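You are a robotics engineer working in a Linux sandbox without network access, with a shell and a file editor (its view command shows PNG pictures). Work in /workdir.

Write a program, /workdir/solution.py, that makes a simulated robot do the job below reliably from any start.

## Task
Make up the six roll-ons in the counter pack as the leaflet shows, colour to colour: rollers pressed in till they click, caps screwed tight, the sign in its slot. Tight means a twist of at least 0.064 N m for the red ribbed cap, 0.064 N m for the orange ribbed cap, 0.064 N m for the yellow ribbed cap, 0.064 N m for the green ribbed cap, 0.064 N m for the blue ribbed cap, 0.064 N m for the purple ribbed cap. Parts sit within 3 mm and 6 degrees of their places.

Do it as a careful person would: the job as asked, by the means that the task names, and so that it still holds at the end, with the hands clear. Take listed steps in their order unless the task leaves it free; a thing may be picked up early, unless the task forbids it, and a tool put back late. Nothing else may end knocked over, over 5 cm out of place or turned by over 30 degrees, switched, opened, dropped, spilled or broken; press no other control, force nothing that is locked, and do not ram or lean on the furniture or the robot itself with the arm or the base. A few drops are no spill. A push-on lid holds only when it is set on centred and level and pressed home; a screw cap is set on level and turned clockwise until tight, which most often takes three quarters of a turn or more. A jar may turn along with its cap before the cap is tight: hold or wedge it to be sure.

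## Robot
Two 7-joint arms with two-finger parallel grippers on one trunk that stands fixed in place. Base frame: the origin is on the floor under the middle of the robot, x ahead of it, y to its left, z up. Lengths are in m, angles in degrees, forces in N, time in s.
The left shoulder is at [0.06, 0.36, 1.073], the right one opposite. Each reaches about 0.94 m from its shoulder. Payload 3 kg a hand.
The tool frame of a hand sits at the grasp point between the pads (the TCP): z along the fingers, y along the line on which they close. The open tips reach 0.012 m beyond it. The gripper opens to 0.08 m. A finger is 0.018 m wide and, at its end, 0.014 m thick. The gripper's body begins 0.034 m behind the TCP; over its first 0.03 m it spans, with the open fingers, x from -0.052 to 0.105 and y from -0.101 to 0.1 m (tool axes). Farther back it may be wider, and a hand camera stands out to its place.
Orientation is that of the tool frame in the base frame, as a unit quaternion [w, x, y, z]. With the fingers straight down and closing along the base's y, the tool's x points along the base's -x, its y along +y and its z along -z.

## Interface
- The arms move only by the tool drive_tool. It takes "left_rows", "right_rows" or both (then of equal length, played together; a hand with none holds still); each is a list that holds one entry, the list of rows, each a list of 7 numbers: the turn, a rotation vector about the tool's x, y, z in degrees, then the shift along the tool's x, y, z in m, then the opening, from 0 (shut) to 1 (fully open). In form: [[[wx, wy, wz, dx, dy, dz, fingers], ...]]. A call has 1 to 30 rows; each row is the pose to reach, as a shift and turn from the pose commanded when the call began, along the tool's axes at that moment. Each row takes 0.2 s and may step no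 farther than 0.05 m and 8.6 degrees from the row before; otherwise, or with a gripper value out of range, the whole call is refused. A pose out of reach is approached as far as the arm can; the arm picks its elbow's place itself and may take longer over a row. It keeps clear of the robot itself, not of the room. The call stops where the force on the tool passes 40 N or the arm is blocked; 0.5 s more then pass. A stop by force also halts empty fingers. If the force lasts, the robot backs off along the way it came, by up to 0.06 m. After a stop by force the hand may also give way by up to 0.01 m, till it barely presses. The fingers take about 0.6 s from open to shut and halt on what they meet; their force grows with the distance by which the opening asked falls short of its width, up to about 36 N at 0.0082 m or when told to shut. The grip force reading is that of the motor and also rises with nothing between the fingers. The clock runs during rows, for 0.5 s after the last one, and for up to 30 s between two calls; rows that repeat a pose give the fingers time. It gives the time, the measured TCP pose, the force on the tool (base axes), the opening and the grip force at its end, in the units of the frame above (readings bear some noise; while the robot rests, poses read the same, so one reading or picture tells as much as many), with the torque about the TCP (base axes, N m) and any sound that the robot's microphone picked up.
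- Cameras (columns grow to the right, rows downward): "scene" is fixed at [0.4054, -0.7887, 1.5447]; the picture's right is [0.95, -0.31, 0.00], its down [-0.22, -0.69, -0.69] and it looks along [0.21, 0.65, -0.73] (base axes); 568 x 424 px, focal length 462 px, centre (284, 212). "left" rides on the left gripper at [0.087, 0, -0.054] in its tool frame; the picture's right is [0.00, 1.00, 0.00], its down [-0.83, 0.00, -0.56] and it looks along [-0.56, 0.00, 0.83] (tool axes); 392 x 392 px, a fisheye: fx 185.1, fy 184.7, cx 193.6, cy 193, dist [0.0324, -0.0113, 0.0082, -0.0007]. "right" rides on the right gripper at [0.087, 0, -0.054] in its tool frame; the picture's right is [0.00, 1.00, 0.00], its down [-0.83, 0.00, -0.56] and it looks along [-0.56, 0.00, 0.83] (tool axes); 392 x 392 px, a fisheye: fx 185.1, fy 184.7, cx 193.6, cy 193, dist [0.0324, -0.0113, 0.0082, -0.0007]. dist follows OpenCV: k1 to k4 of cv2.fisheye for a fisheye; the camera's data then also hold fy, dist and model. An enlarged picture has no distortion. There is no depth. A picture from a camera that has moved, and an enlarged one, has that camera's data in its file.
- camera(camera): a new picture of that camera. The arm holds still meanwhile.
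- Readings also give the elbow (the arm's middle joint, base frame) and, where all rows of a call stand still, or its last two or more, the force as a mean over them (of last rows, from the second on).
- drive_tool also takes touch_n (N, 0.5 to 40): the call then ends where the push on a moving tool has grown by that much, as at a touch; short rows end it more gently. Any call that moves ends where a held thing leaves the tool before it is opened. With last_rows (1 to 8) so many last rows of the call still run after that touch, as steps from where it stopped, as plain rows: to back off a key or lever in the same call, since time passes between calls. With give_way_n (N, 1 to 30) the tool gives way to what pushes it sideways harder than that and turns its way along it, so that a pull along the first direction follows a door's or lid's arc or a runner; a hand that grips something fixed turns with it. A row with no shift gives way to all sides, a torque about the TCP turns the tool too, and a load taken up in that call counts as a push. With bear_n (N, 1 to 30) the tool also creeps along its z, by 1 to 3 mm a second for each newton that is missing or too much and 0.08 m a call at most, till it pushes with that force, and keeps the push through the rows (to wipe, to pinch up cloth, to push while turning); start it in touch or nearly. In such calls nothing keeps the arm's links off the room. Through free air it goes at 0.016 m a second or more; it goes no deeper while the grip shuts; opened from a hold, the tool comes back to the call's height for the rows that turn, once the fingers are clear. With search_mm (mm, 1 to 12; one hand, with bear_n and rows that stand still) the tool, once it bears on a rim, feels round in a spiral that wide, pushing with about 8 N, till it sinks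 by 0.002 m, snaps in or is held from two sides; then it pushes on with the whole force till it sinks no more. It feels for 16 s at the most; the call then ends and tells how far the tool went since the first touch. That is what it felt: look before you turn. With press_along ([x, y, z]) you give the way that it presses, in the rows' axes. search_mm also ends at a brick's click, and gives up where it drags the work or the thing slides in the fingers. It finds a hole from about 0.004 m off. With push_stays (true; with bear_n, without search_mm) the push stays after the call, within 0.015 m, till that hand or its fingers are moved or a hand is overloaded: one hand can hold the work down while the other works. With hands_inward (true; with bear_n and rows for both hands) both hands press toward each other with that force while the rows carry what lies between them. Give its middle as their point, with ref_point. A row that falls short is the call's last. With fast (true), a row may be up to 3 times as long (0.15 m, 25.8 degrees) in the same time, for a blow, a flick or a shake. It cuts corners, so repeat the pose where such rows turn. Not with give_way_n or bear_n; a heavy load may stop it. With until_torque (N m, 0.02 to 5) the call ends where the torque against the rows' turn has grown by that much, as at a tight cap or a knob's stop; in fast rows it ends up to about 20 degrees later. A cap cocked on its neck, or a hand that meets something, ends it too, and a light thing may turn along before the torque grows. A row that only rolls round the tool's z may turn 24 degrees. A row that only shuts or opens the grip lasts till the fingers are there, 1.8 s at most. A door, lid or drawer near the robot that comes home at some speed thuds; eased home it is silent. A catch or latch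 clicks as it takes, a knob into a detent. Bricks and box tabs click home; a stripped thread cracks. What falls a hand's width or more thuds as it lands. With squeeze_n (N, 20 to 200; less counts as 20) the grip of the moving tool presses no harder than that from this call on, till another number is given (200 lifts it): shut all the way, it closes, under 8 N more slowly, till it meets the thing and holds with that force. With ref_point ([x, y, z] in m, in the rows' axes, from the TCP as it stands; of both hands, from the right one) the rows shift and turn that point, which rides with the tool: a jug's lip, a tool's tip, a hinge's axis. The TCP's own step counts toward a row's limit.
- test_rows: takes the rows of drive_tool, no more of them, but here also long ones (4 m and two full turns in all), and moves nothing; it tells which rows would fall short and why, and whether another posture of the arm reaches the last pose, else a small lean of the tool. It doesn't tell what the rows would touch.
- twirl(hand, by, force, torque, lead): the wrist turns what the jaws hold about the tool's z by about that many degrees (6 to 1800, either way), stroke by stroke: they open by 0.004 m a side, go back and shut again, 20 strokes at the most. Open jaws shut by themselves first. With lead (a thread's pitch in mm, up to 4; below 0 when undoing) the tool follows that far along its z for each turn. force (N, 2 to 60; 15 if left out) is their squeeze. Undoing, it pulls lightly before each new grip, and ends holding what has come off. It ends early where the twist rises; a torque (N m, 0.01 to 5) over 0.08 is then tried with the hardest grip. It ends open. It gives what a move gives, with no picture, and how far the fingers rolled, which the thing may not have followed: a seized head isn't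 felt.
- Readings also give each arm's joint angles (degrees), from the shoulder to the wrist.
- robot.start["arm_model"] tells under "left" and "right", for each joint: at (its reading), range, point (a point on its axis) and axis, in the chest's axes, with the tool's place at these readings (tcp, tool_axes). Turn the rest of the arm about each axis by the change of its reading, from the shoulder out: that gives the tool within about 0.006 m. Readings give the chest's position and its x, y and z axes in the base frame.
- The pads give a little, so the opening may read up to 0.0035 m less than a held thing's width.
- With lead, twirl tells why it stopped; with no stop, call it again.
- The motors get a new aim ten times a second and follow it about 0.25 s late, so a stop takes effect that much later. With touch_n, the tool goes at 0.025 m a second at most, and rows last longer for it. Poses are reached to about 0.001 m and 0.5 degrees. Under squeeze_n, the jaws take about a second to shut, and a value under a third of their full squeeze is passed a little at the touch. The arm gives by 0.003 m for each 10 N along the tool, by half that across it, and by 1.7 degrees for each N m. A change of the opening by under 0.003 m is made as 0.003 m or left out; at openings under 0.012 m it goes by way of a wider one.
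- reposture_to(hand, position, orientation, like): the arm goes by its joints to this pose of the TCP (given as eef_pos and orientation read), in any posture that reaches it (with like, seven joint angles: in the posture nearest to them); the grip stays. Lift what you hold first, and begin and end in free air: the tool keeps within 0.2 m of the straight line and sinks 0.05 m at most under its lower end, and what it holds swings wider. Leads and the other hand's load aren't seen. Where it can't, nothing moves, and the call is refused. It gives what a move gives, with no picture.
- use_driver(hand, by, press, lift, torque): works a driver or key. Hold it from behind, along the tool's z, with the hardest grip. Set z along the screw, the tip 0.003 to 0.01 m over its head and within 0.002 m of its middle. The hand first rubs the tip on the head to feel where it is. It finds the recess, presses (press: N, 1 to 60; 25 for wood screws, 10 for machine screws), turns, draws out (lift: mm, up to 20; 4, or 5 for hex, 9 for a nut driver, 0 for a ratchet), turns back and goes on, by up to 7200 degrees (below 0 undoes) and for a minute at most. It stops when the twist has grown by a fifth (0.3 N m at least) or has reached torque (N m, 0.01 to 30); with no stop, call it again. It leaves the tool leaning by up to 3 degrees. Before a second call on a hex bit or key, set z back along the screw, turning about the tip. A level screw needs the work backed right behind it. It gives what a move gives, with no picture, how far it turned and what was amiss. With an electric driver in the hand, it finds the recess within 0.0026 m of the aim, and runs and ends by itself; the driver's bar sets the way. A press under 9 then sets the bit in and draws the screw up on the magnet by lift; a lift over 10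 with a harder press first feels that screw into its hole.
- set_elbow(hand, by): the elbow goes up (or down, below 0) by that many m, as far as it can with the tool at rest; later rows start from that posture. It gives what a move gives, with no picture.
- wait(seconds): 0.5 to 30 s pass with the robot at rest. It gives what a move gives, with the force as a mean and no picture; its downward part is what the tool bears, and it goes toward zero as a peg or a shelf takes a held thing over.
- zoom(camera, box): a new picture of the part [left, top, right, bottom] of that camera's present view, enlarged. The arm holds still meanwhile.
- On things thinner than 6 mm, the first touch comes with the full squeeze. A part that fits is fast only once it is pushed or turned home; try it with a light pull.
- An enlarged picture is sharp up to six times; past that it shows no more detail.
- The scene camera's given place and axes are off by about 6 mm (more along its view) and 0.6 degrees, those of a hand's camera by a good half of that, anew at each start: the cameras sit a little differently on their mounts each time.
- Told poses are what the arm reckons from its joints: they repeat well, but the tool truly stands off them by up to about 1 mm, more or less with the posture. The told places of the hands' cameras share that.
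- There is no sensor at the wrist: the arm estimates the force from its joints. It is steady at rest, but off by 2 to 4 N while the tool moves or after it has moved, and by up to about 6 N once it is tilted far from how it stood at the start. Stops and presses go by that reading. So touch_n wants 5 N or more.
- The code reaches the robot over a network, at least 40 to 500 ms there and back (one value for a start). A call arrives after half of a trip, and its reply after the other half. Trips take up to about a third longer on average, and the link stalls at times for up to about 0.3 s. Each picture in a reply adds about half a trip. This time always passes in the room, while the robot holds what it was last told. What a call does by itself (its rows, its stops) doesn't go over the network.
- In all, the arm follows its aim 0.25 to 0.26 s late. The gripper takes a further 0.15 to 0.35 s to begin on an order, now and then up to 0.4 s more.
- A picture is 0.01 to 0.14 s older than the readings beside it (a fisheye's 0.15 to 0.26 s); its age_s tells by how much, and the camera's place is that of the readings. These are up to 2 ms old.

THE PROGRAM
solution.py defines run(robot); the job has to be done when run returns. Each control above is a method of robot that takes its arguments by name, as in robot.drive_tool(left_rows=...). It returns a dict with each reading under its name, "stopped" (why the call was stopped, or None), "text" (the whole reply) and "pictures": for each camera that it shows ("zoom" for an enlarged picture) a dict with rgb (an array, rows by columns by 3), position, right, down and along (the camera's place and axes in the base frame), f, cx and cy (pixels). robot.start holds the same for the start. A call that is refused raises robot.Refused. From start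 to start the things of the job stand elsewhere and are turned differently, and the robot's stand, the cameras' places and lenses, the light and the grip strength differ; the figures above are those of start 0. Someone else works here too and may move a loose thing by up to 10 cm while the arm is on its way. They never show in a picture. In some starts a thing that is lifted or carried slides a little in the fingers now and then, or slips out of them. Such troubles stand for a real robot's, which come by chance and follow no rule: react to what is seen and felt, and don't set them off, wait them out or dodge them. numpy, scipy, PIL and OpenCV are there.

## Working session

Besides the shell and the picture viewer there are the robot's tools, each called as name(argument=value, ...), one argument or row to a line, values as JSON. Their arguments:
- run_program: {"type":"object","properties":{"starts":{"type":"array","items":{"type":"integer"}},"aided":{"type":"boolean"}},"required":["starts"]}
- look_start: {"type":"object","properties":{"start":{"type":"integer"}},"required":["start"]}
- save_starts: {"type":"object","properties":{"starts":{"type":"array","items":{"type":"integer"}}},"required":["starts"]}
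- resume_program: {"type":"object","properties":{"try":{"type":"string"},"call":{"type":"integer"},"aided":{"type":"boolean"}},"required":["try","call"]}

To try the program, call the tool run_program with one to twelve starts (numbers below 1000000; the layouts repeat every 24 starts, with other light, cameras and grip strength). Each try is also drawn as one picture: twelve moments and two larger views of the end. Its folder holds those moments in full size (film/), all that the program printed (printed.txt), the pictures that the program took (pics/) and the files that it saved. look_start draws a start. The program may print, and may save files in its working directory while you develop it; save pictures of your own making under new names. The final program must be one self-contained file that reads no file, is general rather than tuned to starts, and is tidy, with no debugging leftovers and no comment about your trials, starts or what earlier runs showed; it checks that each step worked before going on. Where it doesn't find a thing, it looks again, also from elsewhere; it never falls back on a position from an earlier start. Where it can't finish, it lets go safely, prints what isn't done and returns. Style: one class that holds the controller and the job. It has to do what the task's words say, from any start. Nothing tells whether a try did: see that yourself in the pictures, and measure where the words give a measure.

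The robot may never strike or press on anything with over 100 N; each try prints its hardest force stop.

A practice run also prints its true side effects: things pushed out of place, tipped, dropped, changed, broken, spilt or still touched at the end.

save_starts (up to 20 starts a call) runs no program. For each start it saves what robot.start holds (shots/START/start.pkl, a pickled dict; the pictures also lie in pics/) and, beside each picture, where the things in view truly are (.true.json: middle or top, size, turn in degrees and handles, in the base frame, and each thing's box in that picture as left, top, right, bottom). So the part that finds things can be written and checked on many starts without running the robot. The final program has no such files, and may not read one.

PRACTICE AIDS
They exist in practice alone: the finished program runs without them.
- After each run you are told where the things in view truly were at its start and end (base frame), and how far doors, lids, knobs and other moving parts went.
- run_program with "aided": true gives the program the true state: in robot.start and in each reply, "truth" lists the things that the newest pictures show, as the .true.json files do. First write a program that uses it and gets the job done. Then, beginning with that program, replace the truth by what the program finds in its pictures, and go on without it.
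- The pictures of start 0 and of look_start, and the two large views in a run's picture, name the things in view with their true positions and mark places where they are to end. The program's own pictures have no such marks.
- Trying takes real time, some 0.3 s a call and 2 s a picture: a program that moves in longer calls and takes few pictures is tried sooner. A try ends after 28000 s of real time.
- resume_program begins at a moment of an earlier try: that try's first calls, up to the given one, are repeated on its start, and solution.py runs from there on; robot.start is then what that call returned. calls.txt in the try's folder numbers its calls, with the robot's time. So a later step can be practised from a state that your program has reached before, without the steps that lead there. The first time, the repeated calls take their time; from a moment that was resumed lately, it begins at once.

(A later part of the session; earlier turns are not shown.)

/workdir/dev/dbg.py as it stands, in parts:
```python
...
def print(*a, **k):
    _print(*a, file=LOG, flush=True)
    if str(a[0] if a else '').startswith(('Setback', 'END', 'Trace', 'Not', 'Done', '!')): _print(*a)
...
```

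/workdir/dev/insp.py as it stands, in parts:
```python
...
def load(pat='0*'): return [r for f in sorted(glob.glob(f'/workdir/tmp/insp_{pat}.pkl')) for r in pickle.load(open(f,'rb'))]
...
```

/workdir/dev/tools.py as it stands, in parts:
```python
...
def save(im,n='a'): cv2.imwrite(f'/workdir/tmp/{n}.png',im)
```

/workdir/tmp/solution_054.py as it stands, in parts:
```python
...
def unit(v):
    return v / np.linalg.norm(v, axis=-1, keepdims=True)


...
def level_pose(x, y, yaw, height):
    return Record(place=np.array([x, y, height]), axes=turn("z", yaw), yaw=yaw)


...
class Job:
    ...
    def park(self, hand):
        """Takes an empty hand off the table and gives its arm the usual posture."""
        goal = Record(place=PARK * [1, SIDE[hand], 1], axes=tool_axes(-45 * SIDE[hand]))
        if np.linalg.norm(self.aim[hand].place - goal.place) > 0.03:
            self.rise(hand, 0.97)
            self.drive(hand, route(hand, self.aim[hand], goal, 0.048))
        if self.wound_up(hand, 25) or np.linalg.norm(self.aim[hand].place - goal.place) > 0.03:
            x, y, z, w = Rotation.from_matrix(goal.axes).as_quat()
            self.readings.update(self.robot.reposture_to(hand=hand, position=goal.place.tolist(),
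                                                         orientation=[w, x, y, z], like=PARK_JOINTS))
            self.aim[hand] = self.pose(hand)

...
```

run_program(
  starts=[100,101,102,103,104,105,106,107,108,109,110,111],
)

```text
start 100: the program ran to its end; ended at 3649 s after 1581 calls; force stops 0; side effects: none; picture: runs/054_start100/film.png
truly, at the start (base frame, m): counter pack middle [0.79, 0.04, 0.755], turned 71.0 degrees; red slim bottle middle [0.768, 0.399, 0.778], turned 54.0 degrees; orange slim bottle middle [0.64, 0.255, 0.778], turned -142.0 degrees; yellow slim bottle middle [0.807, 0.271, 0.778], turned 71.0 degrees; green slim bottle middle [0.657, 0.553, 0.75], turned -174.0 degrees; blue slim bottle middle [0.62, 0.377, 0.778], turned 84.0 degrees; purple slim bottle middle [0.544, 0.336, 0.772], turned 176.0 degrees; black sign middle [0.813, 0.376, 0.805], turned -88.0 degrees; roller plug middle [0.607, -0.11, 0.753], turned 28.0 degrees; red ribbed cap middle [0.861, -0.142, 0.75], turned -15.0 degrees; roller plug middle [0.731, -0.268, 0.753], turned -2.0 degrees; orange ribbed cap middle [0.651, -0.336, 0.757], turned 52.0 degrees; roller plug middle [0.654, -0.168, 0.753], turned -17.0 degrees; yellow ribbed cap middle [0.762, -0.186, 0.757], turned -67.0 degrees; roller plug middle [0.543, -0.266, 0.747], turned 174.0 degrees; green ribbed cap middle [0.596, -0.163, 0.757], turned -117.0 degrees
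truly, at the end (base frame, m): counter pack middle [0.635, 0.028, 0.755], turned 69.0 degrees; red slim bottle middle [0.6, -0.024, 0.778], turned 79.0 degrees; orange slim bottle middle [0.622, 0.033, 0.778], turned -144.0 degrees; yellow slim bottle middle [0.644, 0.091, 0.778], turned -154.0 degrees; green slim bottle middle [0.647, -0.042, 0.778], turned -167.0 degrees; blue slim bottle middle [0.669, 0.016, 0.778], turned -60.0 degrees; purple slim bottle middle [0.691, 0.074, 0.778], turned 35.0 degrees; black sign middle [0.59, 0.045, 0.807], turned 69.0 degrees; roller plug middle [0.669, 0.016, 0.813], turned 17.0 degrees; red ribbed cap middle [0.6, -0.024, 0.814], turned -47.0 degrees; roller plug middle [0.691, 0.074, 0.813], turned -1.0 degrees; orange ribbed cap middle [0.622, 0.033, 0.814], turned 24.0 degrees; roller plug middle [0.644, 0.091, 0.813], turned 21.0 degrees; yellow ribbed cap middle [0.644, 0.091, 0.814], turned 20.0 degrees; roller plug middle [0.6, -0.024, 0.813], turned -4.0 degrees; green ribbed cap middle [0.647, -0.042, 0.814], turned -44.0 degrees
Done.

start 101: the program ran to its end; ended at 4031 s after 2010 calls; force stops 0; side effects: none; picture: runs/054_start101/film.png
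truly, at the start (base frame, m): counter pack middle [0.648, 0.12, 0.755], turned 166.0 degrees; red slim bottle middle [0.649, 0.31, 0.75], turned -14.0 degrees; orange slim bottle middle [0.728, 0.286, 0.772], turned -41.0 degrees; yellow slim bottle middle [0.607, 0.417, 0.756], turned -17.0 degrees; green slim bottle middle [0.891, 0.393, 0.75], turned -105.0 degrees; blue slim bottle middle [0.651, 0.542, 0.778], turned 43.0 degrees; purple slim bottle middle [0.641, 0.462, 0.778], turned 46.0 degrees; black sign middle [0.82, 0.445, 0.805], turned -104.0 degrees; roller plug middle [0.725, -0.064, 0.753], turned -62.0 degrees; red ribbed cap middle [0.861, -0.267, 0.751], turned -24.0 degrees; roller plug middle [0.644, -0.03, 0.747], turned 141.0 degrees; orange ribbed cap middle [0.595, -0.082, 0.756], turned -9.0 degrees; roller plug middle [0.763, -0.06, 0.753], turned -176.0 degrees; yellow ribbed cap middle [0.754, -0.215, 0.757], turned -116.0 degrees; roller plug middle [0.902, -0.194, 0.747], turned 17.0 degrees; green ribbed cap middle [0.816, -0.15, 0.757], turned 107.0 degrees
truly, at the end (base frame, m): counter pack middle [0.639, 0.061, 0.755], turned 168.0 degrees; red slim bottle middle [0.697, 0.034, 0.778], turned -100.0 degrees; orange slim bottle middle [0.637, 0.047, 0.778], turned -2.0 degrees; yellow slim bottle middle [0.576, 0.06, 0.778], turned 92.0 degrees; green slim bottle middle [0.708, 0.083, 0.778], turned -69.0 degrees; blue slim bottle middle [0.647, 0.096, 0.778], turned -99.0 degrees; purple slim bottle middle [0.587, 0.109, 0.778], turned -99.0 degrees; black sign middle [0.63, 0.015, 0.807], turned 168.0 degrees; red ribbed cap middle [0.697, 0.034, 0.814], turned 51.0 degrees; orange ribbed cap middle [0.637, 0.047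, 0.814], turned -74.0 degrees; yellow ribbed cap middle [0.576, 0.06, 0.814], turned 21.0 degrees; green ribbed cap middle [0.708, 0.083, 0.814], turned 28.0 degrees; roller plug middle [0.697, 0.034, 0.813], turned 34.0 degrees; blue ribbed cap middle [0.647, 0.096, 0.814], turned 56.0 degrees; purple ribbed cap middle [0.587, 0.109, 0.814], turned 39.0 degrees; roll-on parts board middle [0.725, 0.47, 0.754], turned -104.0 degrees
Done.

start 102: the program ran to its end; ended at 4387 s after 2279 calls; force stops 0; side effects: none; picture: runs/054_start102/film.png
truly, at the start (base frame, m): counter pack middle [0.814, 0.097, 0.755], turned 147.0 degrees; red slim bottle middle [0.811, 0.377, 0.778], turned 23.0 degrees; orange slim bottle middle [0.642, 0.428, 0.778], turned -108.0 degrees; yellow slim bottle middle [0.707, 0.237, 0.75], turned 171.0 degrees; green slim bottle middle [0.628, 0.361, 0.778], turned -59.0 degrees; blue slim bottle middle [0.776, 0.29, 0.778], turned 56.0 degrees; purple slim bottle middle [0.651, 0.319, 0.778], turned -105.0 degrees; black sign middle [0.857, 0.387, 0.805], turned -98.0 degrees; roller plug middle [0.744, -0.117, 0.747], turned -25.0 degrees; red ribbed cap middle [0.782, -0.293, 0.757], turned -57.0 degrees; roller plug middle [0.74, -0.418, 0.747], turned 96.0 degrees; orange ribbed cap middle [0.636, -0.28, 0.757], turned 167.0 degrees; roller plug middle [0.841, -0.225, 0.753], turned -64.0 degrees; yellow ribbed cap middle [0.649, -0.337, 0.757], turned 146.0 degrees; roller plug middle [0.776, -0.17, 0.753], turned -88.0 degrees; green ribbed cap middle [0.859, -0.333, 0.757], turned -135.0 degrees
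truly, at the end (base frame, m): counter pack middle [0.699, 0.048, 0.755], turned 149.0 degrees; red slim bottle middle [0.745, 0.004, 0.778], turned -145.0 degrees; orange slim bottle middle [0.691, 0.036, 0.778], turned 108.0 degrees; yellow slim bottle middle [0.639, 0.068, 0.778], turned -178.0 degrees; green slim bottle middle [0.77, 0.047, 0.778], turned 98.0 degrees; blue slim bottle middle [0.717, 0.079, 0.778], turned -86.0 degrees; purple slim bottle middle [0.664, 0.111, 0.778], turned 93.0 degrees; black sign middle [0.673, 0.004, 0.807], turned 149.0 degrees; roller plug middle [0.691, 0.036, 0.813], turned -140.0 degrees; red ribbed cap middle [0.745, 0.004, 0.814], turned -11.0 degrees; roller plug middle [0.745, 0.004, 0.813], turned -30.0 degrees; orange ribbed cap middle [0.691, 0.036, 0.814], turned 23.0 degrees; roller plug middle [0.639, 0.068, 0.813], turned -152.0 degrees; yellow ribbed cap middle [0.639, 0.068, 0.814], turned 2.0 degrees; roller plug middle [0.77, 0.047, 0.813], turned -4.0 degrees; green ribbed cap middle [0.77, 0.047, 0.814], turned -7.0 degrees
Setback: the plug slipped out of the fingers.
Setback: the cap slipped out of the fingers.
Done.

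start 103: the program ran to its end; ended at 3666 s after 1699 calls; force stops 0; side effects: none; picture: runs/054_start103/film.png
truly, at the start (base frame, m): counter pack middle [0.731, 0.076, 0.755], turned -16.0 degrees; red slim bottle middle [0.874, 0.338, 0.75], turned -85.0 degrees; orange slim bottle middle [0.862, 0.442, 0.772], turned 31.0 degrees; yellow slim bottle middle [0.738, 0.256, 0.772], turned 34.0 degrees; green slim bottle middle [0.597, 0.321, 0.756], turned -77.0 degrees; blue slim bottle middle [0.73, 0.347, 0.778], turned 6.0 degrees; purple slim bottle middle [0.587, 0.397, 0.778], turned -87.0 degrees; black sign middle [0.779, 0.439, 0.805], turned -87.0 degrees; roller plug middle [0.685, -0.374, 0.747], turned -36.0 degrees; red ribbed cap middle [0.714, -0.316, 0.756], turned 46.0 degrees; roller plug middle [0.732, -0.166, 0.753], turned 166.0 degrees; orange ribbed cap middle [0.581, -0.222, 0.757], turned -2.0 degrees; roller plug middle [0.749, -0.316, 0.753], turned 156.0 degrees; yellow ribbed cap middle [0.594, -0.115, 0.756], turned 26.0 degrees; roller plug middle [0.606, -0.21, 0.753], turned 178.0 degrees; green ribbed cap middle [0.641, -0.334, 0.757], turned -174.0 degrees
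truly, at the end (base frame, m): counter pack middle [0.664, 0.035, 0.755], turned -18.0 degrees; red slim bottle middle [0.609, 0.068, 0.778], turned 108.0 degrees; orange slim bottle middle [0.668, 0.048, 0.778], turned 152.0 degrees; yellow slim bottle middle [0.727, 0.028, 0.778], turned -105.0 degrees; green slim bottle middle [0.593, 0.02, 0.778], turned 150.0 degrees; blue slim bottle middle [0.652, 0.001, 0.778], turned -18.0 degrees; purple slim bottle middle [0.711, -0.019, 0.778], turned 131.0 degrees; black sign middle [0.679, 0.081, 0.807], turned -18.0 degrees; roller plug middle [0.609, 0.068, 0.813], turned 11.0 degrees; red ribbed cap middle [0.609, 0.068, 0.814], turned 16.0 degrees; roller plug middle [0.711, -0.019, 0.813], turned -3.0 degrees; orange ribbed cap middle [0.668, 0.048, 0.814], turned 17.0 degrees; roller plug middle [0.652, 0.001, 0.813], turned 0.0 degrees; yellow ribbed cap middle [0.727, 0.028, 0.814], turned 19.0 degrees; roller plug middle [0.668, 0.048, 0.813], turned -42.0 degrees; green ribbed cap middle [0.593, 0.02, 0.814], turned 13.0 degrees
Done.

start 104: the program ran to its end; ended at 3806 s after 1837 calls; force stops 0; side effects: none; picture: runs/054_start104/film.png
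truly, at the start (base frame, m): counter pack middle [0.726, 0.095, 0.755], turned -66.0 degrees; red slim bottle middle [0.73, 0.559, 0.778], turned 108.0 degrees; orange slim bottle middle [0.756, 0.458, 0.778], turned -100.0 degrees; yellow slim bottle middle [0.616, 0.56, 0.778], turned 18.0 degrees; green slim bottle middle [0.557, 0.392, 0.756], turned -7.0 degrees; blue slim bottle middle [0.872, 0.435, 0.75], turned 80.0 degrees; purple slim bottle middle [0.801, 0.55, 0.778], turned 159.0 degrees; black sign middle [0.786, 0.441, 0.805], turned -98.0 degrees; roller plug middle [0.689, -0.29, 0.753], turned -94.0 degrees; red ribbed cap middle [0.807, -0.267, 0.757], turned 114.0 degrees; roller plug middle [0.563, -0.337, 0.747], turned 69.0 degrees; orange ribbed cap middle [0.659, -0.077, 0.757], turned -162.0 degrees; roller plug middle [0.544, -0.209, 0.747], turned -143.0 degrees; yellow ribbed cap middle [0.784, -0.085, 0.757], turned -91.0 degrees; roller plug middle [0.593, -0.17, 0.753], turned -64.0 degrees; green ribbed cap middle [0.719, -0.326, 0.75], turned -171.0 degrees
truly, at the end (base frame, m): counter pack middle [0.656, 0.072, 0.755], turned -67.0 degrees; red slim bottle middle [0.645, 0.135, 0.778], turned -32.0 degrees; orange slim bottle middle [0.669, 0.078, 0.778], turned 80.0 degrees; yellow slim bottle middle [0.694, 0.022, 0.778], turned -97.0 degrees; green slim bottle middle [0.599, 0.115, 0.778], turned 12.0 degrees; blue slim bottle middle [0.623, 0.058, 0.778], turned -168.0 degrees; purple slim bottle middle [0.648, 0.001, 0.778], turned -168.0 degrees; black sign middle [0.701, 0.092, 0.807], turned -66.0 degrees; roller plug middle [0.599, 0.115, 0.813], turned -46.0 degrees; red ribbed cap middle [0.645, 0.135,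 0.814], turned 173.0 degrees; roller plug middle [0.694, 0.022, 0.813], turned 148.0 degrees; orange ribbed cap middle [0.669, 0.078, 0.814], turned -58.0 degrees; roller plug middle [0.648, 0.001, 0.813], turned 4.0 degrees; yellow ribbed cap middle [0.694, 0.022, 0.814], turned -12.0 degrees; roller plug middle [0.623, 0.058, 0.813], turned 11.0 degrees; green ribbed cap middle [0.599, 0.115, 0.814], turned -7.0 degrees
Done.

start 105: the program ran to its end; ended at 4849 s after 2638 calls; force stops 0; side effects: none; picture: runs/054_start105/film.png
truly, at the start (base frame, m): counter pack middle [0.79, 0.166, 0.755], turned -11.0 degrees; red slim bottle middle [0.716, 0.543, 0.778], turned -151.0 degrees; orange slim bottle middle [0.63, 0.445, 0.778], turned 167.0 degrees; yellow slim bottle middle [0.887, 0.287, 0.772], turned 26.0 degrees; green slim bottle middle [0.596, 0.365, 0.772], turned -33.0 degrees; blue slim bottle middle [0.665, 0.548, 0.756], turned 90.0 degrees; purple slim bottle middle [0.654, 0.342, 0.778], turned -97.0 degrees; black sign middle [0.851, 0.435, 0.805], turned -90.0 degrees; roller plug middle [0.774, -0.261, 0.753], turned 83.0 degrees; red ribbed cap middle [0.595, -0.155, 0.75], turned 123.0 degrees; roller plug middle [0.614, -0.032, 0.747], turned -13.0 degrees; orange ribbed cap middle [0.803, -0.009, 0.751], turned 56.0 degrees; roller plug middle [0.635, -0.148, 0.753], turned -15.0 degrees; yellow ribbed cap middle [0.684, -0.065, 0.757], turned -66.0 degrees; roller plug middle [0.861, -0.025, 0.747], turned 157.0 degrees; green ribbed cap middle [0.783, -0.1, 0.757], turned -63.0 degrees
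truly, at the end (base frame, m): counter pack middle [0.683, 0.069, 0.755], turned -13.0 degrees; red slim bottle middle [0.625, 0.096, 0.778], turned -114.0 degrees; orange slim bottle middle [0.686, 0.083, 0.778], turned -168.0 degrees; yellow slim bottle middle [0.746, 0.07, 0.778], turned 89.0 degrees; green slim bottle middle [0.614, 0.048, 0.778], turned -128.0 degrees; blue slim bottle middle [0.675, 0.034, 0.778], turned -132.0 degrees; purple slim bottle middle [0.735, 0.021, 0.778], turned 111.0 degrees; black sign middle [0.694, 0.118, 0.807], turned -13.0 degrees; roller plug middle [0.675, 0.034, 0.813], turned 0.0 degrees; red ribbed cap middle [0.625, 0.096, 0.814], turned 79.0 degrees; roller plug middle [0.686, 0.083, 0.813], turned 36.0 degrees; orange ribbed cap middle [0.686, 0.083, 0.814], turned 10.0 degrees; roller plug middle [0.614, 0.048, 0.813], turned -29.0 degrees; yellow ribbed cap middle [0.746, 0.07, 0.814], turned 7.0 degrees; green ribbed cap middle [0.614, 0.048, 0.814], turned 104.0 degrees; roller plug middle [0.735, 0.021, 0.813], turned 9.0 degrees
Setback: the plug slipped out of the fingers.
Setback: the plug slipped out of the fingers.
Setback: the cap slipped out of the fingers.
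Setback: the cap slipped out of the fingers.
Setback: the cap does not go in.
Done.

start 106: the program ran to its end; ended at 3883 s after 1971 calls; force stops 0; side effects: none; picture: runs/054_start106/film.png
truly, at the start (base frame, m): counter pack middle [0.825, 0.099, 0.755], turned -3.0 degrees; red slim bottle middle [0.652, 0.274, 0.756], turned 89.0 degrees; orange slim bottle middle [0.654, 0.443, 0.778], turned 147.0 degrees; yellow slim bottle middle [0.654, 0.319, 0.778], turned -130.0 degrees; green slim bottle middle [0.813, 0.28, 0.778], turned -87.0 degrees; blue slim bottle middle [0.804, 0.375, 0.778], turned -156.0 degrees; purple slim bottle middle [0.595, 0.317, 0.772], turned -178.0 degrees; black sign middle [0.851, 0.335, 0.805], turned -90.0 degrees; roller plug middle [0.914, -0.226, 0.747], turned -156.0 degrees; red ribbed cap middle [0.781, -0.327, 0.756], turned 51.0 degrees; roller plug middle [0.827, -0.202, 0.753], turned -22.0 degrees; orange ribbed cap middle [0.702, -0.2, 0.757], turned 117.0 degrees; roller plug middle [0.637, -0.447, 0.747], turned -103.0 degrees; yellow ribbed cap middle [0.639, -0.228, 0.756], turned 71.0 degrees; roller plug middle [0.918, -0.316, 0.747], turned -161.0 degrees; green ribbed cap middle [0.699, -0.409, 0.757], turned 89.0 degrees
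truly, at the end (base frame, m): counter pack middle [0.673, 0.014, 0.755], turned -2.0 degrees; red slim bottle middle [0.612, 0.031, 0.778], turned -12.0 degrees; orange slim bottle middle [0.674, 0.028, 0.778], turned -169.0 degrees; yellow slim bottle middle [0.736, 0.025, 0.778], turned 85.0 degrees; green slim bottle middle [0.609, -0.019, 0.778], turned -46.0 degrees; blue slim bottle middle [0.672, -0.022, 0.778], turned -104.0 degrees; purple slim bottle middle [0.734, -0.024, 0.778], turned -10.0 degrees; black sign middle [0.676, 0.065, 0.807], turned -2.0 degrees; red ribbed cap middle [0.612, 0.031, 0.814], turned 15.0 degrees; roller plug middle [0.736, 0.025, 0.813], turned 14.0 degrees; orange ribbed cap middle [0.674, 0.028, 0.814], turned 17.0 degrees; roller plug middle [0.609, -0.019, 0.813], turned -159.0 degrees; yellow ribbed cap middle [0.736, 0.025, 0.814], turned -9.0 degrees; green ribbed cap middle [0.609, -0.019, 0.814], turned 7.0 degrees; roller plug middle [0.734, -0.024, 0.813], turned -14.0 degrees; blue ribbed cap middle [0.672, -0.022, 0.814], turned 16.0 degrees
Setback: the cap has moved.
Setback: the cap is not where it was.
Done.

start 107: the program ran to its end; ended at 4048 s after 1743 calls; force stops 0; side effects: none; picture: runs/054_start107/film.png
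truly, at the start (base frame, m): counter pack middle [0.689, 0.195, 0.755], turned -174.0 degrees; red slim bottle middle [0.784, 0.601, 0.778], turned -129.0 degrees; orange slim bottle middle [0.862, 0.399, 0.772], turned -170.0 degrees; yellow slim bottle middle [0.862, 0.452, 0.772], turned 23.0 degrees; green slim bottle middle [0.604, 0.553, 0.756], turned -174.0 degrees; blue slim bottle middle [0.758, 0.516, 0.778], turned -173.0 degrees; purple slim bottle middle [0.578, 0.346, 0.782], turned 99.0 degrees; black sign middle [0.79, 0.485, 0.805], turned -87.0 degrees; roller plug middle [0.609, -0.124, 0.753], turned -98.0 degrees; red ribbed cap middle [0.7, -0.284, 0.75], turned -131.0 degrees; roller plug middle [0.68, 0.019, 0.747], turned 123.0 degrees; orange ribbed cap middle [0.744, -0.02, 0.757], turned -105.0 degrees; roller plug middle [0.696, -0.021, 0.753], turned -1.0 degrees; yellow ribbed cap middle [0.873, -0.02, 0.75], turned -171.0 degrees; roller plug middle [0.754, 0.017, 0.747], turned 79.0 degrees; green ribbed cap middle [0.741, -0.073, 0.757], turned -43.0 degrees
truly, at the end (base frame, m): counter pack middle [0.624, 0.097, 0.755], turned -174.0 degrees; red slim bottle middle [0.687, 0.09, 0.778], turned 152.0 degrees; orange slim bottle middle [0.625, 0.084, 0.778], turned -153.0 degrees; green slim bottle middle [0.682, 0.139, 0.778], turned 144.0 degrees; blue slim bottle middle [0.62, 0.133, 0.778], turned -58.0 degrees; purple slim bottle middle [0.559, 0.127, 0.778], turned 137.0 degrees; black sign middle [0.629, 0.05, 0.807], turned -174.0 degrees; roller plug middle [0.559, 0.127, 0.813], turned 1.0 degrees; red ribbed cap middle [0.687, 0.09, 0.814], turned -3.0 degrees; roller plug middle [0.682, 0.139, 0.813], turned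 25.0 degrees; orange ribbed cap middle [0.625, 0.084, 0.814], turned 50.0 degrees; roller plug middle [0.687, 0.09, 0.813], turned 8.0 degrees; yellow ribbed cap middle [0.564, 0.077, 0.814], turned 32.0 degrees; green ribbed cap middle [0.682, 0.139, 0.814], turned 57.0 degrees; blue ribbed cap middle [0.62, 0.133, 0.814], turned -98.0 degrees; roller plug middle [0.62, 0.133, 0.813], turned 88.0 degrees
Done.

start 108: the program ran to its end; ended at 3852 s after 1881 calls; force stops 0; side effects: none; picture: runs/054_start108/film.png
truly, at the start (base frame, m): counter pack middle [0.768, 0.141, 0.755], turned 167.0 degrees; red slim bottle middle [0.862, 0.426, 0.772], turned 135.0 degrees; orange slim bottle middle [0.574, 0.29, 0.772], turned 22.0 degrees; yellow slim bottle middle [0.757, 0.551, 0.778], turned 132.0 degrees; green slim bottle middle [0.682, 0.46, 0.778], turned -171.0 degrees; blue slim bottle middle [0.628, 0.256, 0.75], turned 12.0 degrees; purple slim bottle middle [0.777, 0.289, 0.772], turned 119.0 degrees; black sign middle [0.801, 0.435, 0.805], turned -90.0 degrees; roller plug middle [0.773, -0.228, 0.753], turned -22.0 degrees; red ribbed cap middle [0.619, -0.097, 0.757], turned 119.0 degrees; roller plug middle [0.811, -0.032, 0.747], turned 89.0 degrees; orange ribbed cap middle [0.794, -0.124, 0.757], turned 133.0 degrees; roller plug middle [0.624, -0.177, 0.753], turned -78.0 degrees; yellow ribbed cap middle [0.754, -0.022, 0.75], turned 148.0 degrees; roller plug middle [0.859, -0.087, 0.753], turned -126.0 degrees; green ribbed cap middle [0.617, -0.268, 0.757], turned -101.0 degrees
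truly, at the end (base frame, m): counter pack middle [0.641, 0.075, 0.755], turned 168.0 degrees; orange slim bottle middle [0.638, 0.062, 0.778], turned 52.0 degrees; yellow slim bottle middle [0.577, 0.074, 0.778], turned 163.0 degrees; green slim bottle middle [0.709, 0.097, 0.778], turned 44.0 degrees; blue slim bottle middle [0.649, 0.111, 0.778], turned 6.0 degrees; purple slim bottle middle [0.588, 0.124, 0.778], turned -38.0 degrees; black sign middle [0.631, 0.028, 0.807], turned 168.0 degrees; roller plug middle [0.638, 0.062, 0.813], turned -14.0 degrees; red ribbed cap middle [0.699, 0.048, 0.814], turned 5.0 degrees; orange ribbed cap middle [0.638, 0.062, 0.814], turned -41.0 degrees; roller plug middle [0.699, 0.048, 0.813], turned 10.0 degrees; yellow ribbed cap middle [0.577, 0.074, 0.814], turned 17.0 degrees; green ribbed cap middle [0.709, 0.097, 0.814], turned 41.0 degrees; roller plug middle [0.649, 0.111, 0.813], turned 42.0 degrees; blue ribbed cap middle [0.649, 0.111, 0.814], turned 47.0 degrees; purple ribbed cap middle [0.588, 0.124, 0.814], turned 174.0 degrees
Done.

start 109: the program ran to its end; ended at 4156 s after 1916 calls; force stops 0; side effects: none; picture: runs/054_start109/film.png
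truly, at the start (base frame, m): counter pack middle [0.652, -0.034, 0.755], turned -54.0 degrees; red slim bottle middle [0.755, 0.107, 0.75], turned 178.0 degrees; orange slim bottle middle [0.796, 0.394, 0.778], turned -103.0 degrees; yellow slim bottle middle [0.659, 0.429, 0.772], turned -35.0 degrees; green slim bottle middle [0.619, 0.272, 0.778], turned 63.0 degrees; blue slim bottle middle [0.849, 0.299, 0.778], turned 84.0 degrees; purple slim bottle middle [0.84, 0.217, 0.778], turned -42.0 degrees; black sign middle [0.816, 0.281, 0.805], turned -89.0 degrees; roller plug middle [0.766, -0.556, 0.747], turned -101.0 degrees; red ribbed cap middle [0.743, -0.212, 0.756], turned -156.0 degrees; roller plug middle [0.568, -0.334, 0.753], turned -19.0 degrees; orange ribbed cap middle [0.731, -0.275, 0.757], turned 27.0 degrees; roller plug middle [0.827, -0.184, 0.749], turned -4.0 degrees; yellow ribbed cap middle [0.598, -0.364, 0.757], turned 10.0 degrees; roller plug middle [0.859, -0.458, 0.747], turned 77.0 degrees; green ribbed cap middle [0.819, -0.372, 0.756], turned 176.0 degrees
truly, at the end (base frame, m): counter pack middle [0.656, -0.032, 0.755], turned -53.0 degrees; red slim bottle middle [0.63, 0.026, 0.778], turned 93.0 degrees; orange slim bottle middle [0.667, -0.024, 0.778], turned -171.0 degrees; yellow slim bottle middle [0.704, -0.074, 0.778], turned 128.0 degrees; green slim bottle middle [0.59, -0.005, 0.778], turned -12.0 degrees; blue slim bottle middle [0.627, -0.054, 0.778], turned 78.0 degrees; purple slim bottle middle [0.664, -0.104, 0.778], turned -30.0 degrees; black sign middle [0.696, -0.003, 0.807], turned -53.0 degrees; roller plug middle [0.704, -0.074, 0.813], turned -154.0 degrees; red ribbed cap middle [0.63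, 0.026, 0.814], turned -15.0 degrees; roller plug middle [0.63, 0.026, 0.813], turned 98.0 degrees; orange ribbed cap middle [0.667, -0.024, 0.814], turned -76.0 degrees; yellow ribbed cap middle [0.704, -0.074, 0.814], turned -45.0 degrees; roller plug middle [0.627, -0.054, 0.813], turned 23.0 degrees; green ribbed cap middle [0.59, -0.005, 0.814], turned 11.0 degrees; roller plug middle [0.664, -0.104, 0.813], turned -170.0 degrees
Done.

start 110: the program ran to its end; ended at 3752 s after 2037 calls; force stops 1, the hardest at 40 N; side effects: none; picture: runs/054_start110/film.png
truly, at the start (base frame, m): counter pack middle [0.661, 0.105, 0.755], turned 30.0 degrees; red slim bottle middle [0.818, 0.301, 0.772], turned -51.0 degrees; orange slim bottle middle [0.653, 0.446, 0.778], turned 108.0 degrees; yellow slim bottle middle [0.544, 0.462, 0.75], turned 88.0 degrees; green slim bottle middle [0.845, 0.462, 0.777], turned 141.0 degrees; blue slim bottle middle [0.854, 0.409, 0.778], turned 34.0 degrees; purple slim bottle middle [0.647, 0.531, 0.778], turned 113.0 degrees; black sign middle [0.821, 0.461, 0.805], turned -90.0 degrees; roller plug middle [0.6, -0.22, 0.753], turned 21.0 degrees; red ribbed cap middle [0.814, -0.153, 0.757], turned 135.0 degrees; roller plug middle [0.71, -0.073, 0.753], turned -19.0 degrees; orange ribbed cap middle [0.642, -0.333, 0.75], turned -30.0 degrees; roller plug middle [0.615, -0.026, 0.747], turned 160.0 degrees; yellow ribbed cap middle [0.832, -0.319, 0.751], turned -96.0 degrees; roller plug middle [0.691, -0.284, 0.753], turned 37.0 degrees; green ribbed cap middle [0.6, -0.162, 0.757], turned -98.0 degrees
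truly, at the end (base frame, m): counter pack middle [0.637, 0.1, 0.755], turned 23.0 degrees; red slim bottle middle [0.575, 0.088, 0.778], turned -106.0 degrees; orange slim bottle middle [0.632, 0.113, 0.778], turned -5.0 degrees; yellow slim bottle middle [0.688, 0.137, 0.778], turned 9.0 degrees; green slim bottle middle [0.595, 0.043, 0.778], turned -147.0 degrees; blue slim bottle middle [0.651, 0.067, 0.778], turned -77.0 degrees; purple slim bottle middle [0.708, 0.091, 0.778], turned 84.0 degrees; black sign middle [0.618, 0.145, 0.807], turned 23.0 degrees; roller plug middle [0.651, 0.067, 0.813], turned -10.0 degrees; red ribbed cap middle [0.575, 0.088, 0.814], turned -15.0 degrees; roller plug middle [0.575, 0.088, 0.813], turned 6.0 degrees; orange ribbed cap middle [0.632, 0.113, 0.814], turned -133.0 degrees; roller plug middle [0.708, 0.091, 0.813], turned 85.0 degrees; yellow ribbed cap middle [0.688, 0.137, 0.814], turned 70.0 degrees; roller plug middle [0.632, 0.113, 0.813], turned -57.0 degrees; green ribbed cap middle [0.595, 0.043, 0.814], turned 163.0 degrees
Done.

start 111: the program ran to its end; ended at 3747 s after 1811 calls; force stops 0; side effects: none; picture: runs/054_start111/film.png
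truly, at the start (base frame, m): counter pack middle [0.783, 0.155, 0.755], turned -174.0 degrees; red slim bottle middle [0.614, 0.497, 0.778], turned 46.0 degrees; orange slim bottle middle [0.629, 0.418, 0.778], turned -111.0 degrees; yellow slim bottle middle [0.743, 0.519, 0.778], turned -127.0 degrees; green slim bottle middle [0.805, 0.425, 0.778], turned 173.0 degrees; blue slim bottle middle [0.779, 0.271, 0.757], turned -15.0 degrees; purple slim bottle middle [0.702, 0.58, 0.772], turned -150.0 degrees; black sign middle [0.839, 0.422, 0.805], turned -84.0 degrees; roller plug middle [0.735, -0.077, 0.753], turned -29.0 degrees; red ribbed cap middle [0.652, -0.14, 0.757], turned 154.0 degrees; roller plug middle [0.792, -0.14, 0.753], turned 83.0 degrees; orange ribbed cap middle [0.815, -0.22, 0.757], turned 96.0 degrees; roller plug middle [0.652, -0.29, 0.753], turned 20.0 degrees; yellow ribbed cap middle [0.857, -0.163, 0.757], turned -175.0 degrees; roller plug middle [0.603, -0.244, 0.747], turned -71.0 degrees; green ribbed cap middle [0.92, -0.224, 0.751], turned -15.0 degrees
truly, at the end (base frame, m): counter pack middle [0.681, 0.039, 0.755], turned -173.0 degrees; red slim bottle middle [0.744, 0.032, 0.778], turned -99.0 degrees; orange slim bottle middle [0.682, 0.025, 0.778], turned 116.0 degrees; yellow slim bottle middle [0.621, 0.018, 0.778], turned -162.0 degrees; green slim bottle middle [0.738, 0.082, 0.778], turned 34.0 degrees; blue slim bottle middle [0.677, 0.075, 0.778], turned 78.0 degrees; purple slim bottle middle [0.615, 0.068, 0.778], turned 61.0 degrees; black sign middle [0.687, -0.01, 0.807], turned -173.0 degrees; roller plug middle [0.744, 0.032, 0.813], turned -7.0 degrees; red ribbed cap middle [0.744, 0.032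, 0.814], turned 142.0 degrees; roller plug middle [0.621, 0.018, 0.813], turned 11.0 degrees; orange ribbed cap middle [0.682, 0.025, 0.814], turned 55.0 degrees; roller plug middle [0.615, 0.068, 0.813], turned -14.0 degrees; yellow ribbed cap middle [0.621, 0.018, 0.814], turned 70.0 degrees; roller plug middle [0.677, 0.075, 0.813], turned -31.0 degrees; green ribbed cap middle [0.738, 0.082, 0.814], turned -66.0 degrees
Setback: the plug has moved.
Setback: the grip on the plug reads 0.0 mm.
Done.
```

```bash
cd /workdir; ls runs/054_start100 runs/054_start100/film; head -c 600 runs/054_start100/calls.txt; echo; for s in 110; do grep -n -i "stop" runs/054_start$s/calls.txt | head; done; python3 -c "
from PIL import Image
print(Image.open('runs/054_start100/film.png').size)
import glob
for f in sorted(glob.glob('runs/054_start100/film/*')): 
    try: print(f, Image.open(f).size)
    except Exception as e: print(f)
"; df -h /workdir | tail -1
```

```text
runs/054_start100:
calls.txt
film
film.png
pics
printed.txt
solution.py

runs/054_start100/film:
00_0s.png
01_80s.png
02_147s.png
03_338s.png
04_550s.png
05_963s.png
06_1191s.png
07_1629s.png
08_2009s.png
09_2749s.png
10_3208s.png
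11_3649s.png
1 1.8 s drive_tool
2 4.1 s drive_tool
3 6.0 s drive_tool
4 8.0 s drive_tool
5 12.1 s drive_tool
6 12.5 s zoom
7 13.0 s zoom
8 13.5 s zoom
9 14.0 s zoom
10 14.4 s zoom
11 14.9 s zoom
12 19.8 s drive_tool
13 20.2 s zoom
14 20.8 s zoom
15 21.2 s zoom
16 21.7 s zoom
17 22.2 s zoom
18 22.7 s zoom
19 29.7 s drive_tool
20 33.3 s drive_tool
21 33.7 s zoom
22 34.2 s zoom
23 34.7 s zoom
24 35.2 s zoom
25 35.7 s zoom
26 36.2 s zoom
27 41.4 s drive_tool
28 41.8 s zoom
29 42.3 s zoom
30 42.7 s zoom
31 43.2 s zoom
32 43.7 s zoom
33 44.2 s zoom
34 47.0 s drive_tool
35 51.0 s drive_tool
36 51.4 s zoom
37 51.9
(1280, 1000)
runs/054_start100/film/00_0s.png (640, 400)
runs/054_start100/film/01_80s.png (640, 400)
runs/054_start100/film/02_147s.png (640, 400)
runs/054_start100/film/03_338s.png (640, 400)
runs/054_start100/film/04_550s.png (640, 400)
runs/054_start100/film/05_963s.png (640, 400)
runs/054_start100/film/06_1191s.png (640, 400)
runs/054_start100/film/07_1629s.png (640, 400)
runs/054_start100/film/08_2009s.png (640, 400)
runs/054_start100/film/09_2749s.png (640, 400)
runs/054_start100/film/10_3208s.png (640, 400)
runs/054_start100/film/11_3649s.png (640, 400)
/dev/vda        252G   11G   71G  14% /
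```

View /workdir/runs/054_start105/film.png

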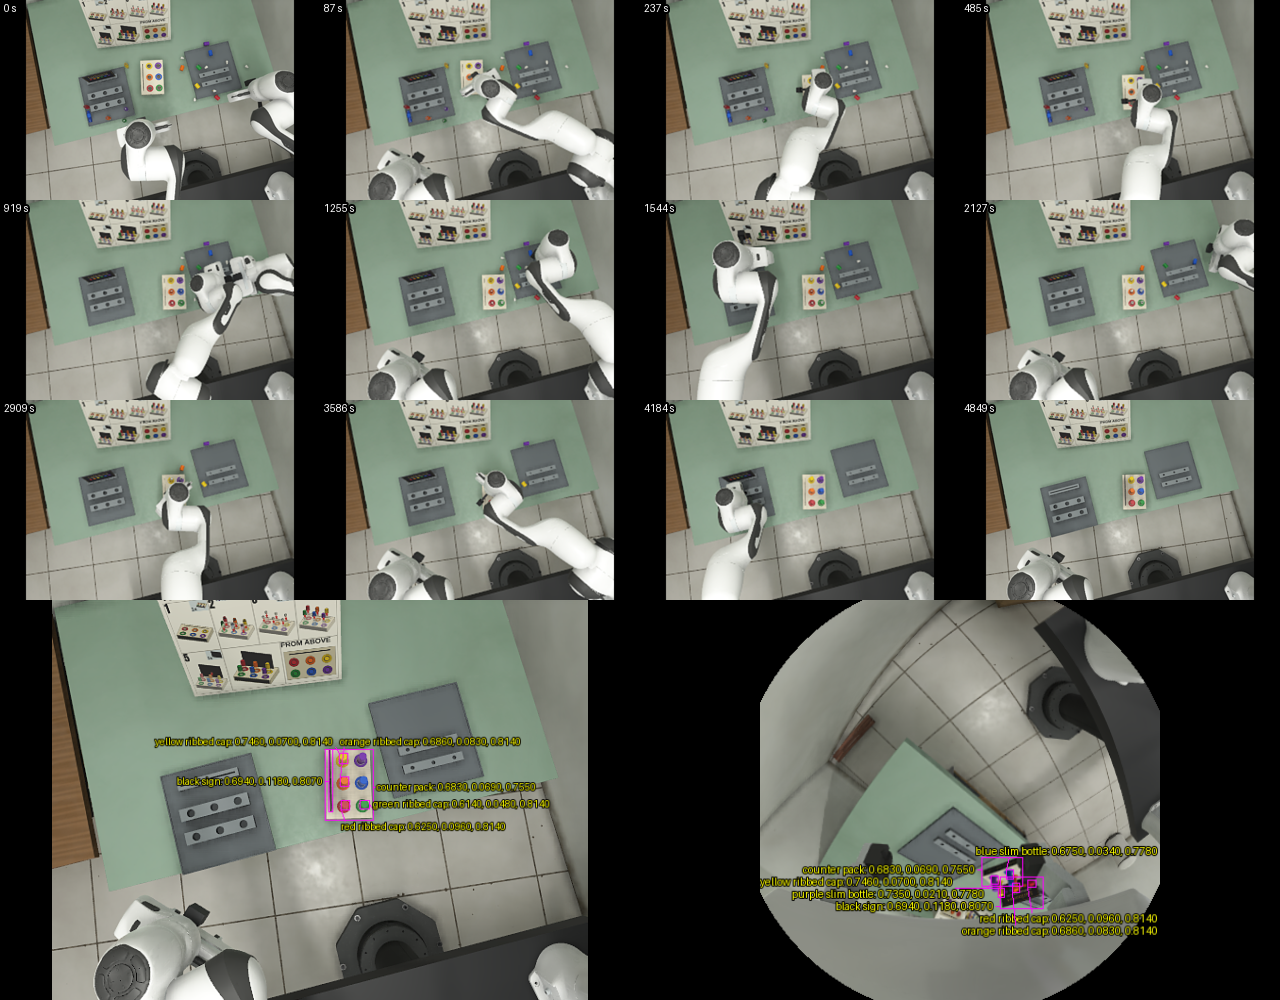

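```bash
cd /workdir && export OMP_NUM_THREADS=1 OPENBLAS_NUM_THREADS=1 && ls runs/054_start100/pics | tail -4 && cat runs/054_start100/pics/$(ls runs/054_start100/pics | grep json | tail -1) | head -c 900; cat > dev/end_sheet.py <<'EOF'
"""end_sheet.py RUN 'start:x,y,yaw' ... : two views of the finished pack from the last survey, with the nominal cap tops marked"""
import sys,glob,json,importlib.util,numpy as np,cv2
from PIL import Image
s=importlib.util.spec_from_file_location('s','/workdir/tmp/solution_054.py'); m=importlib.util.module_from_spec(s); s.loader.exec_module(m)
run=sys.argv[1]; tiles=[]
for a in sys.argv[2:]:
    st,p=a.split(':'); x,y,yaw=map(float,p.split(','))
    pack=m.level_pose(x,y,yaw-90,m.PACK_TOP)
    pack=m.level_pose(x,y,yaw,m.PACK_TOP)
    fs=sorted(glob.glob(f'/workdir/runs/{run}_start{st}/pics/*_zoom.json'),key=lambda f:int(f.split('/')[-1].split('_')[0]))[-48:]
    c=[]
    for f in fs:
        d=json.load(open(f)); ax=np.column_stack([d['right'],d['down'],d['along']]); eye=np.array(d['position'])
        mid=pack.place+[0,0,.035]
        q=(mid-eye)@ax; uv=np.array([d['cx'],d['cy']])+d['f']*q[:2]/q[2]
        front=-(m.unit(eye-mid)@pack.axes)[1]
        off=np.abs(uv-[d['cx'],d['cy']]).max()/d['cx']
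        c.append((front-2*max(off-.45,0)*3,f,uv,d['f']/q[2]))
    sc,f,uv,scale=max(c,key=lambda t:t[0])
    im=np.array(Image.open(f[:-5]+'.png').convert('RGB')); k=420/(.27*scale)
    M=np.array([[k,0,210-k*uv[0]],[0,k,170-k*uv[1]]]); t=cv2.warpAffine(im,M,(420,340),flags=cv2.INTER_CUBIC)
    cv2.putText(t,st,(5,20),0,.7,(255,255,0),2); tiles.append(t)
while len(tiles)%4: tiles.append(tiles[0]*0)
Image.fromarray(np.vstack([np.hstack(tiles[i:i+4]) for i in range(0,len(tiles),4)])).save('/workdir/tmp/end.png')
EOF
python3 dev/end_sheet.py 054 100:.635,.028,69 101:.639,.061,168 102:.699,.048,149 103:.664,.035,-18 104:.656,.072,-67 105:.683,.069,-13 106:.673,.014,-2 107:.624,.097,-174 108:.641,.075,168 109:.656,-.032,-53 110:.637,.1,23 111:.681,.039,-173
```

```text
977_zoom.json
977_zoom.png
988_zoom.json
988_zoom.png
{"position": [0.7216, 0.0618, 0.8766], "right": [-0.4106, -0.9118, 0.0034], "down": [-0.7551, 0.3422, 0.5592], "along": [-0.511, 0.2271, -0.829], "f": 573.5, "cx": 196.2, "cy": -40.6, "age_s": 0.233}
```

View /workdir/tmp/end.png

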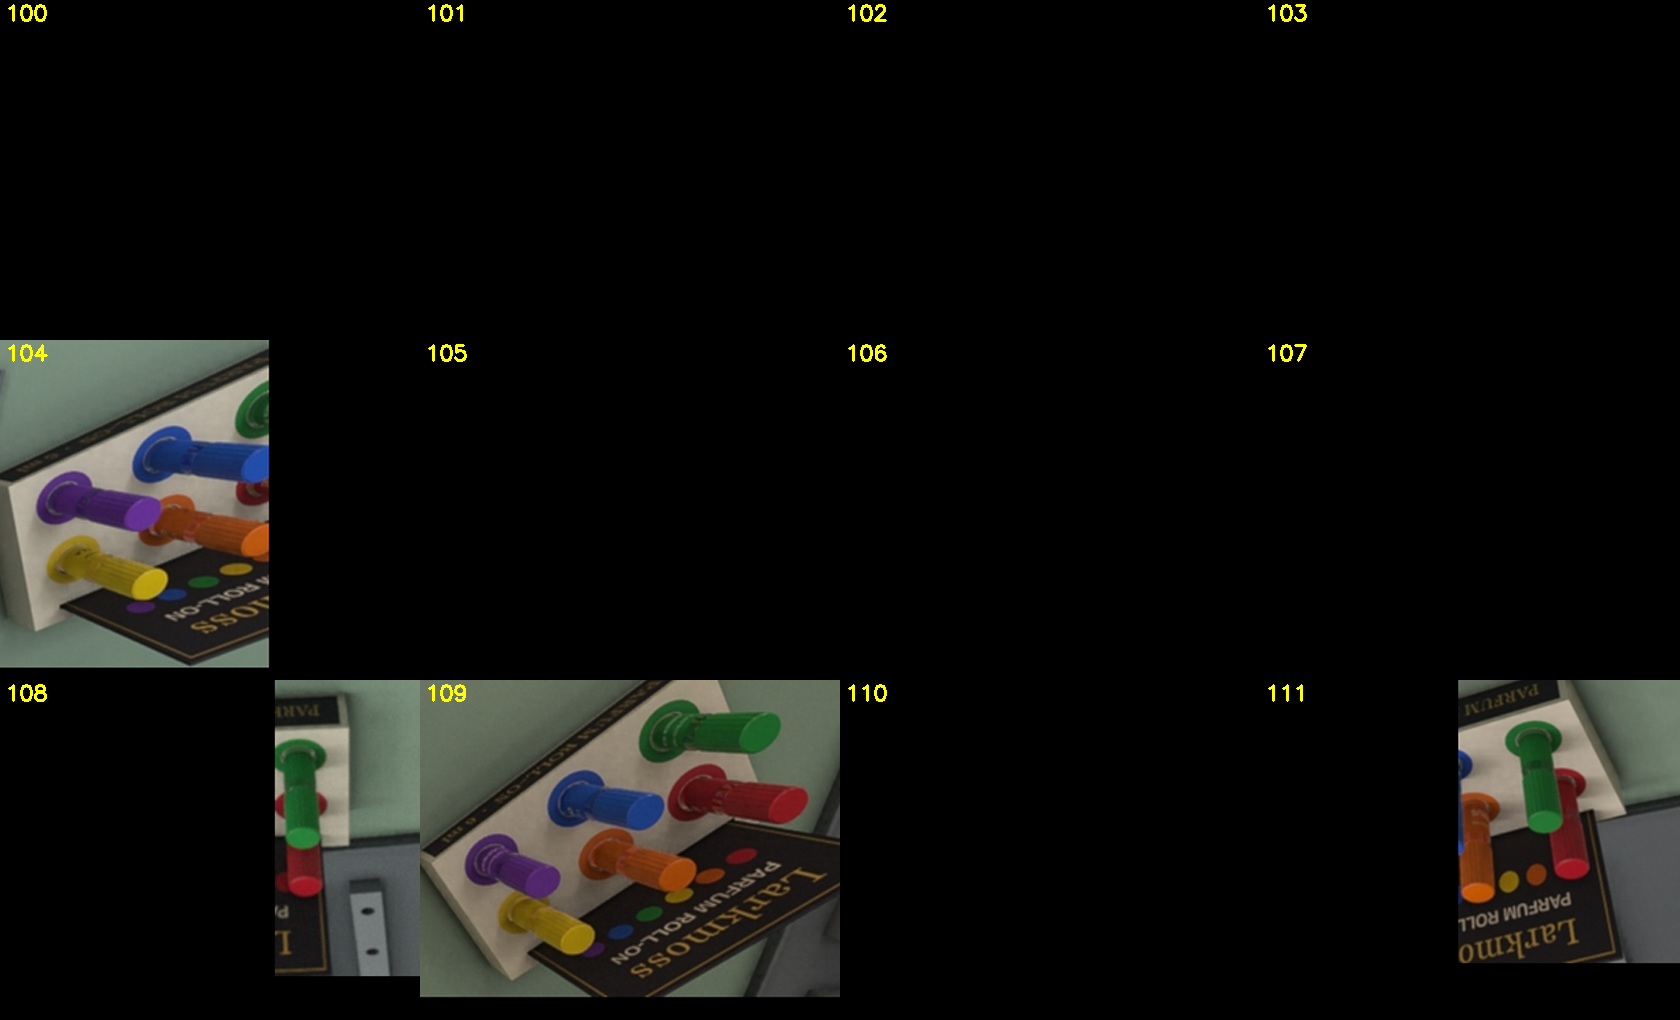

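```bash
cd /workdir && export OMP_NUM_THREADS=1 OPENBLAS_NUM_THREADS=1 && sed -i "s/off=np.abs(uv-\[d\['cx'\],d\['cy'\]\]).max()\/d\['cx'\]/off=np.abs(uv-196).max()\/196/; s/max(off-.45,0)\*3/max(off-.3,0)*1.5/" dev/end_sheet.py && python3 dev/end_sheet.py 054 100:.635,.028,69 101:.639,.061,168 102:.699,.048,149 103:.664,.035,-18 104:.656,.072,-67 105:.683,.069,-13 106:.673,.014,-2 107:.624,.097,-174 108:.641,.075,168 109:.656,-.032,-53 110:.637,.1,23 111:.681,.039,-173
```

```text
(no output)
```

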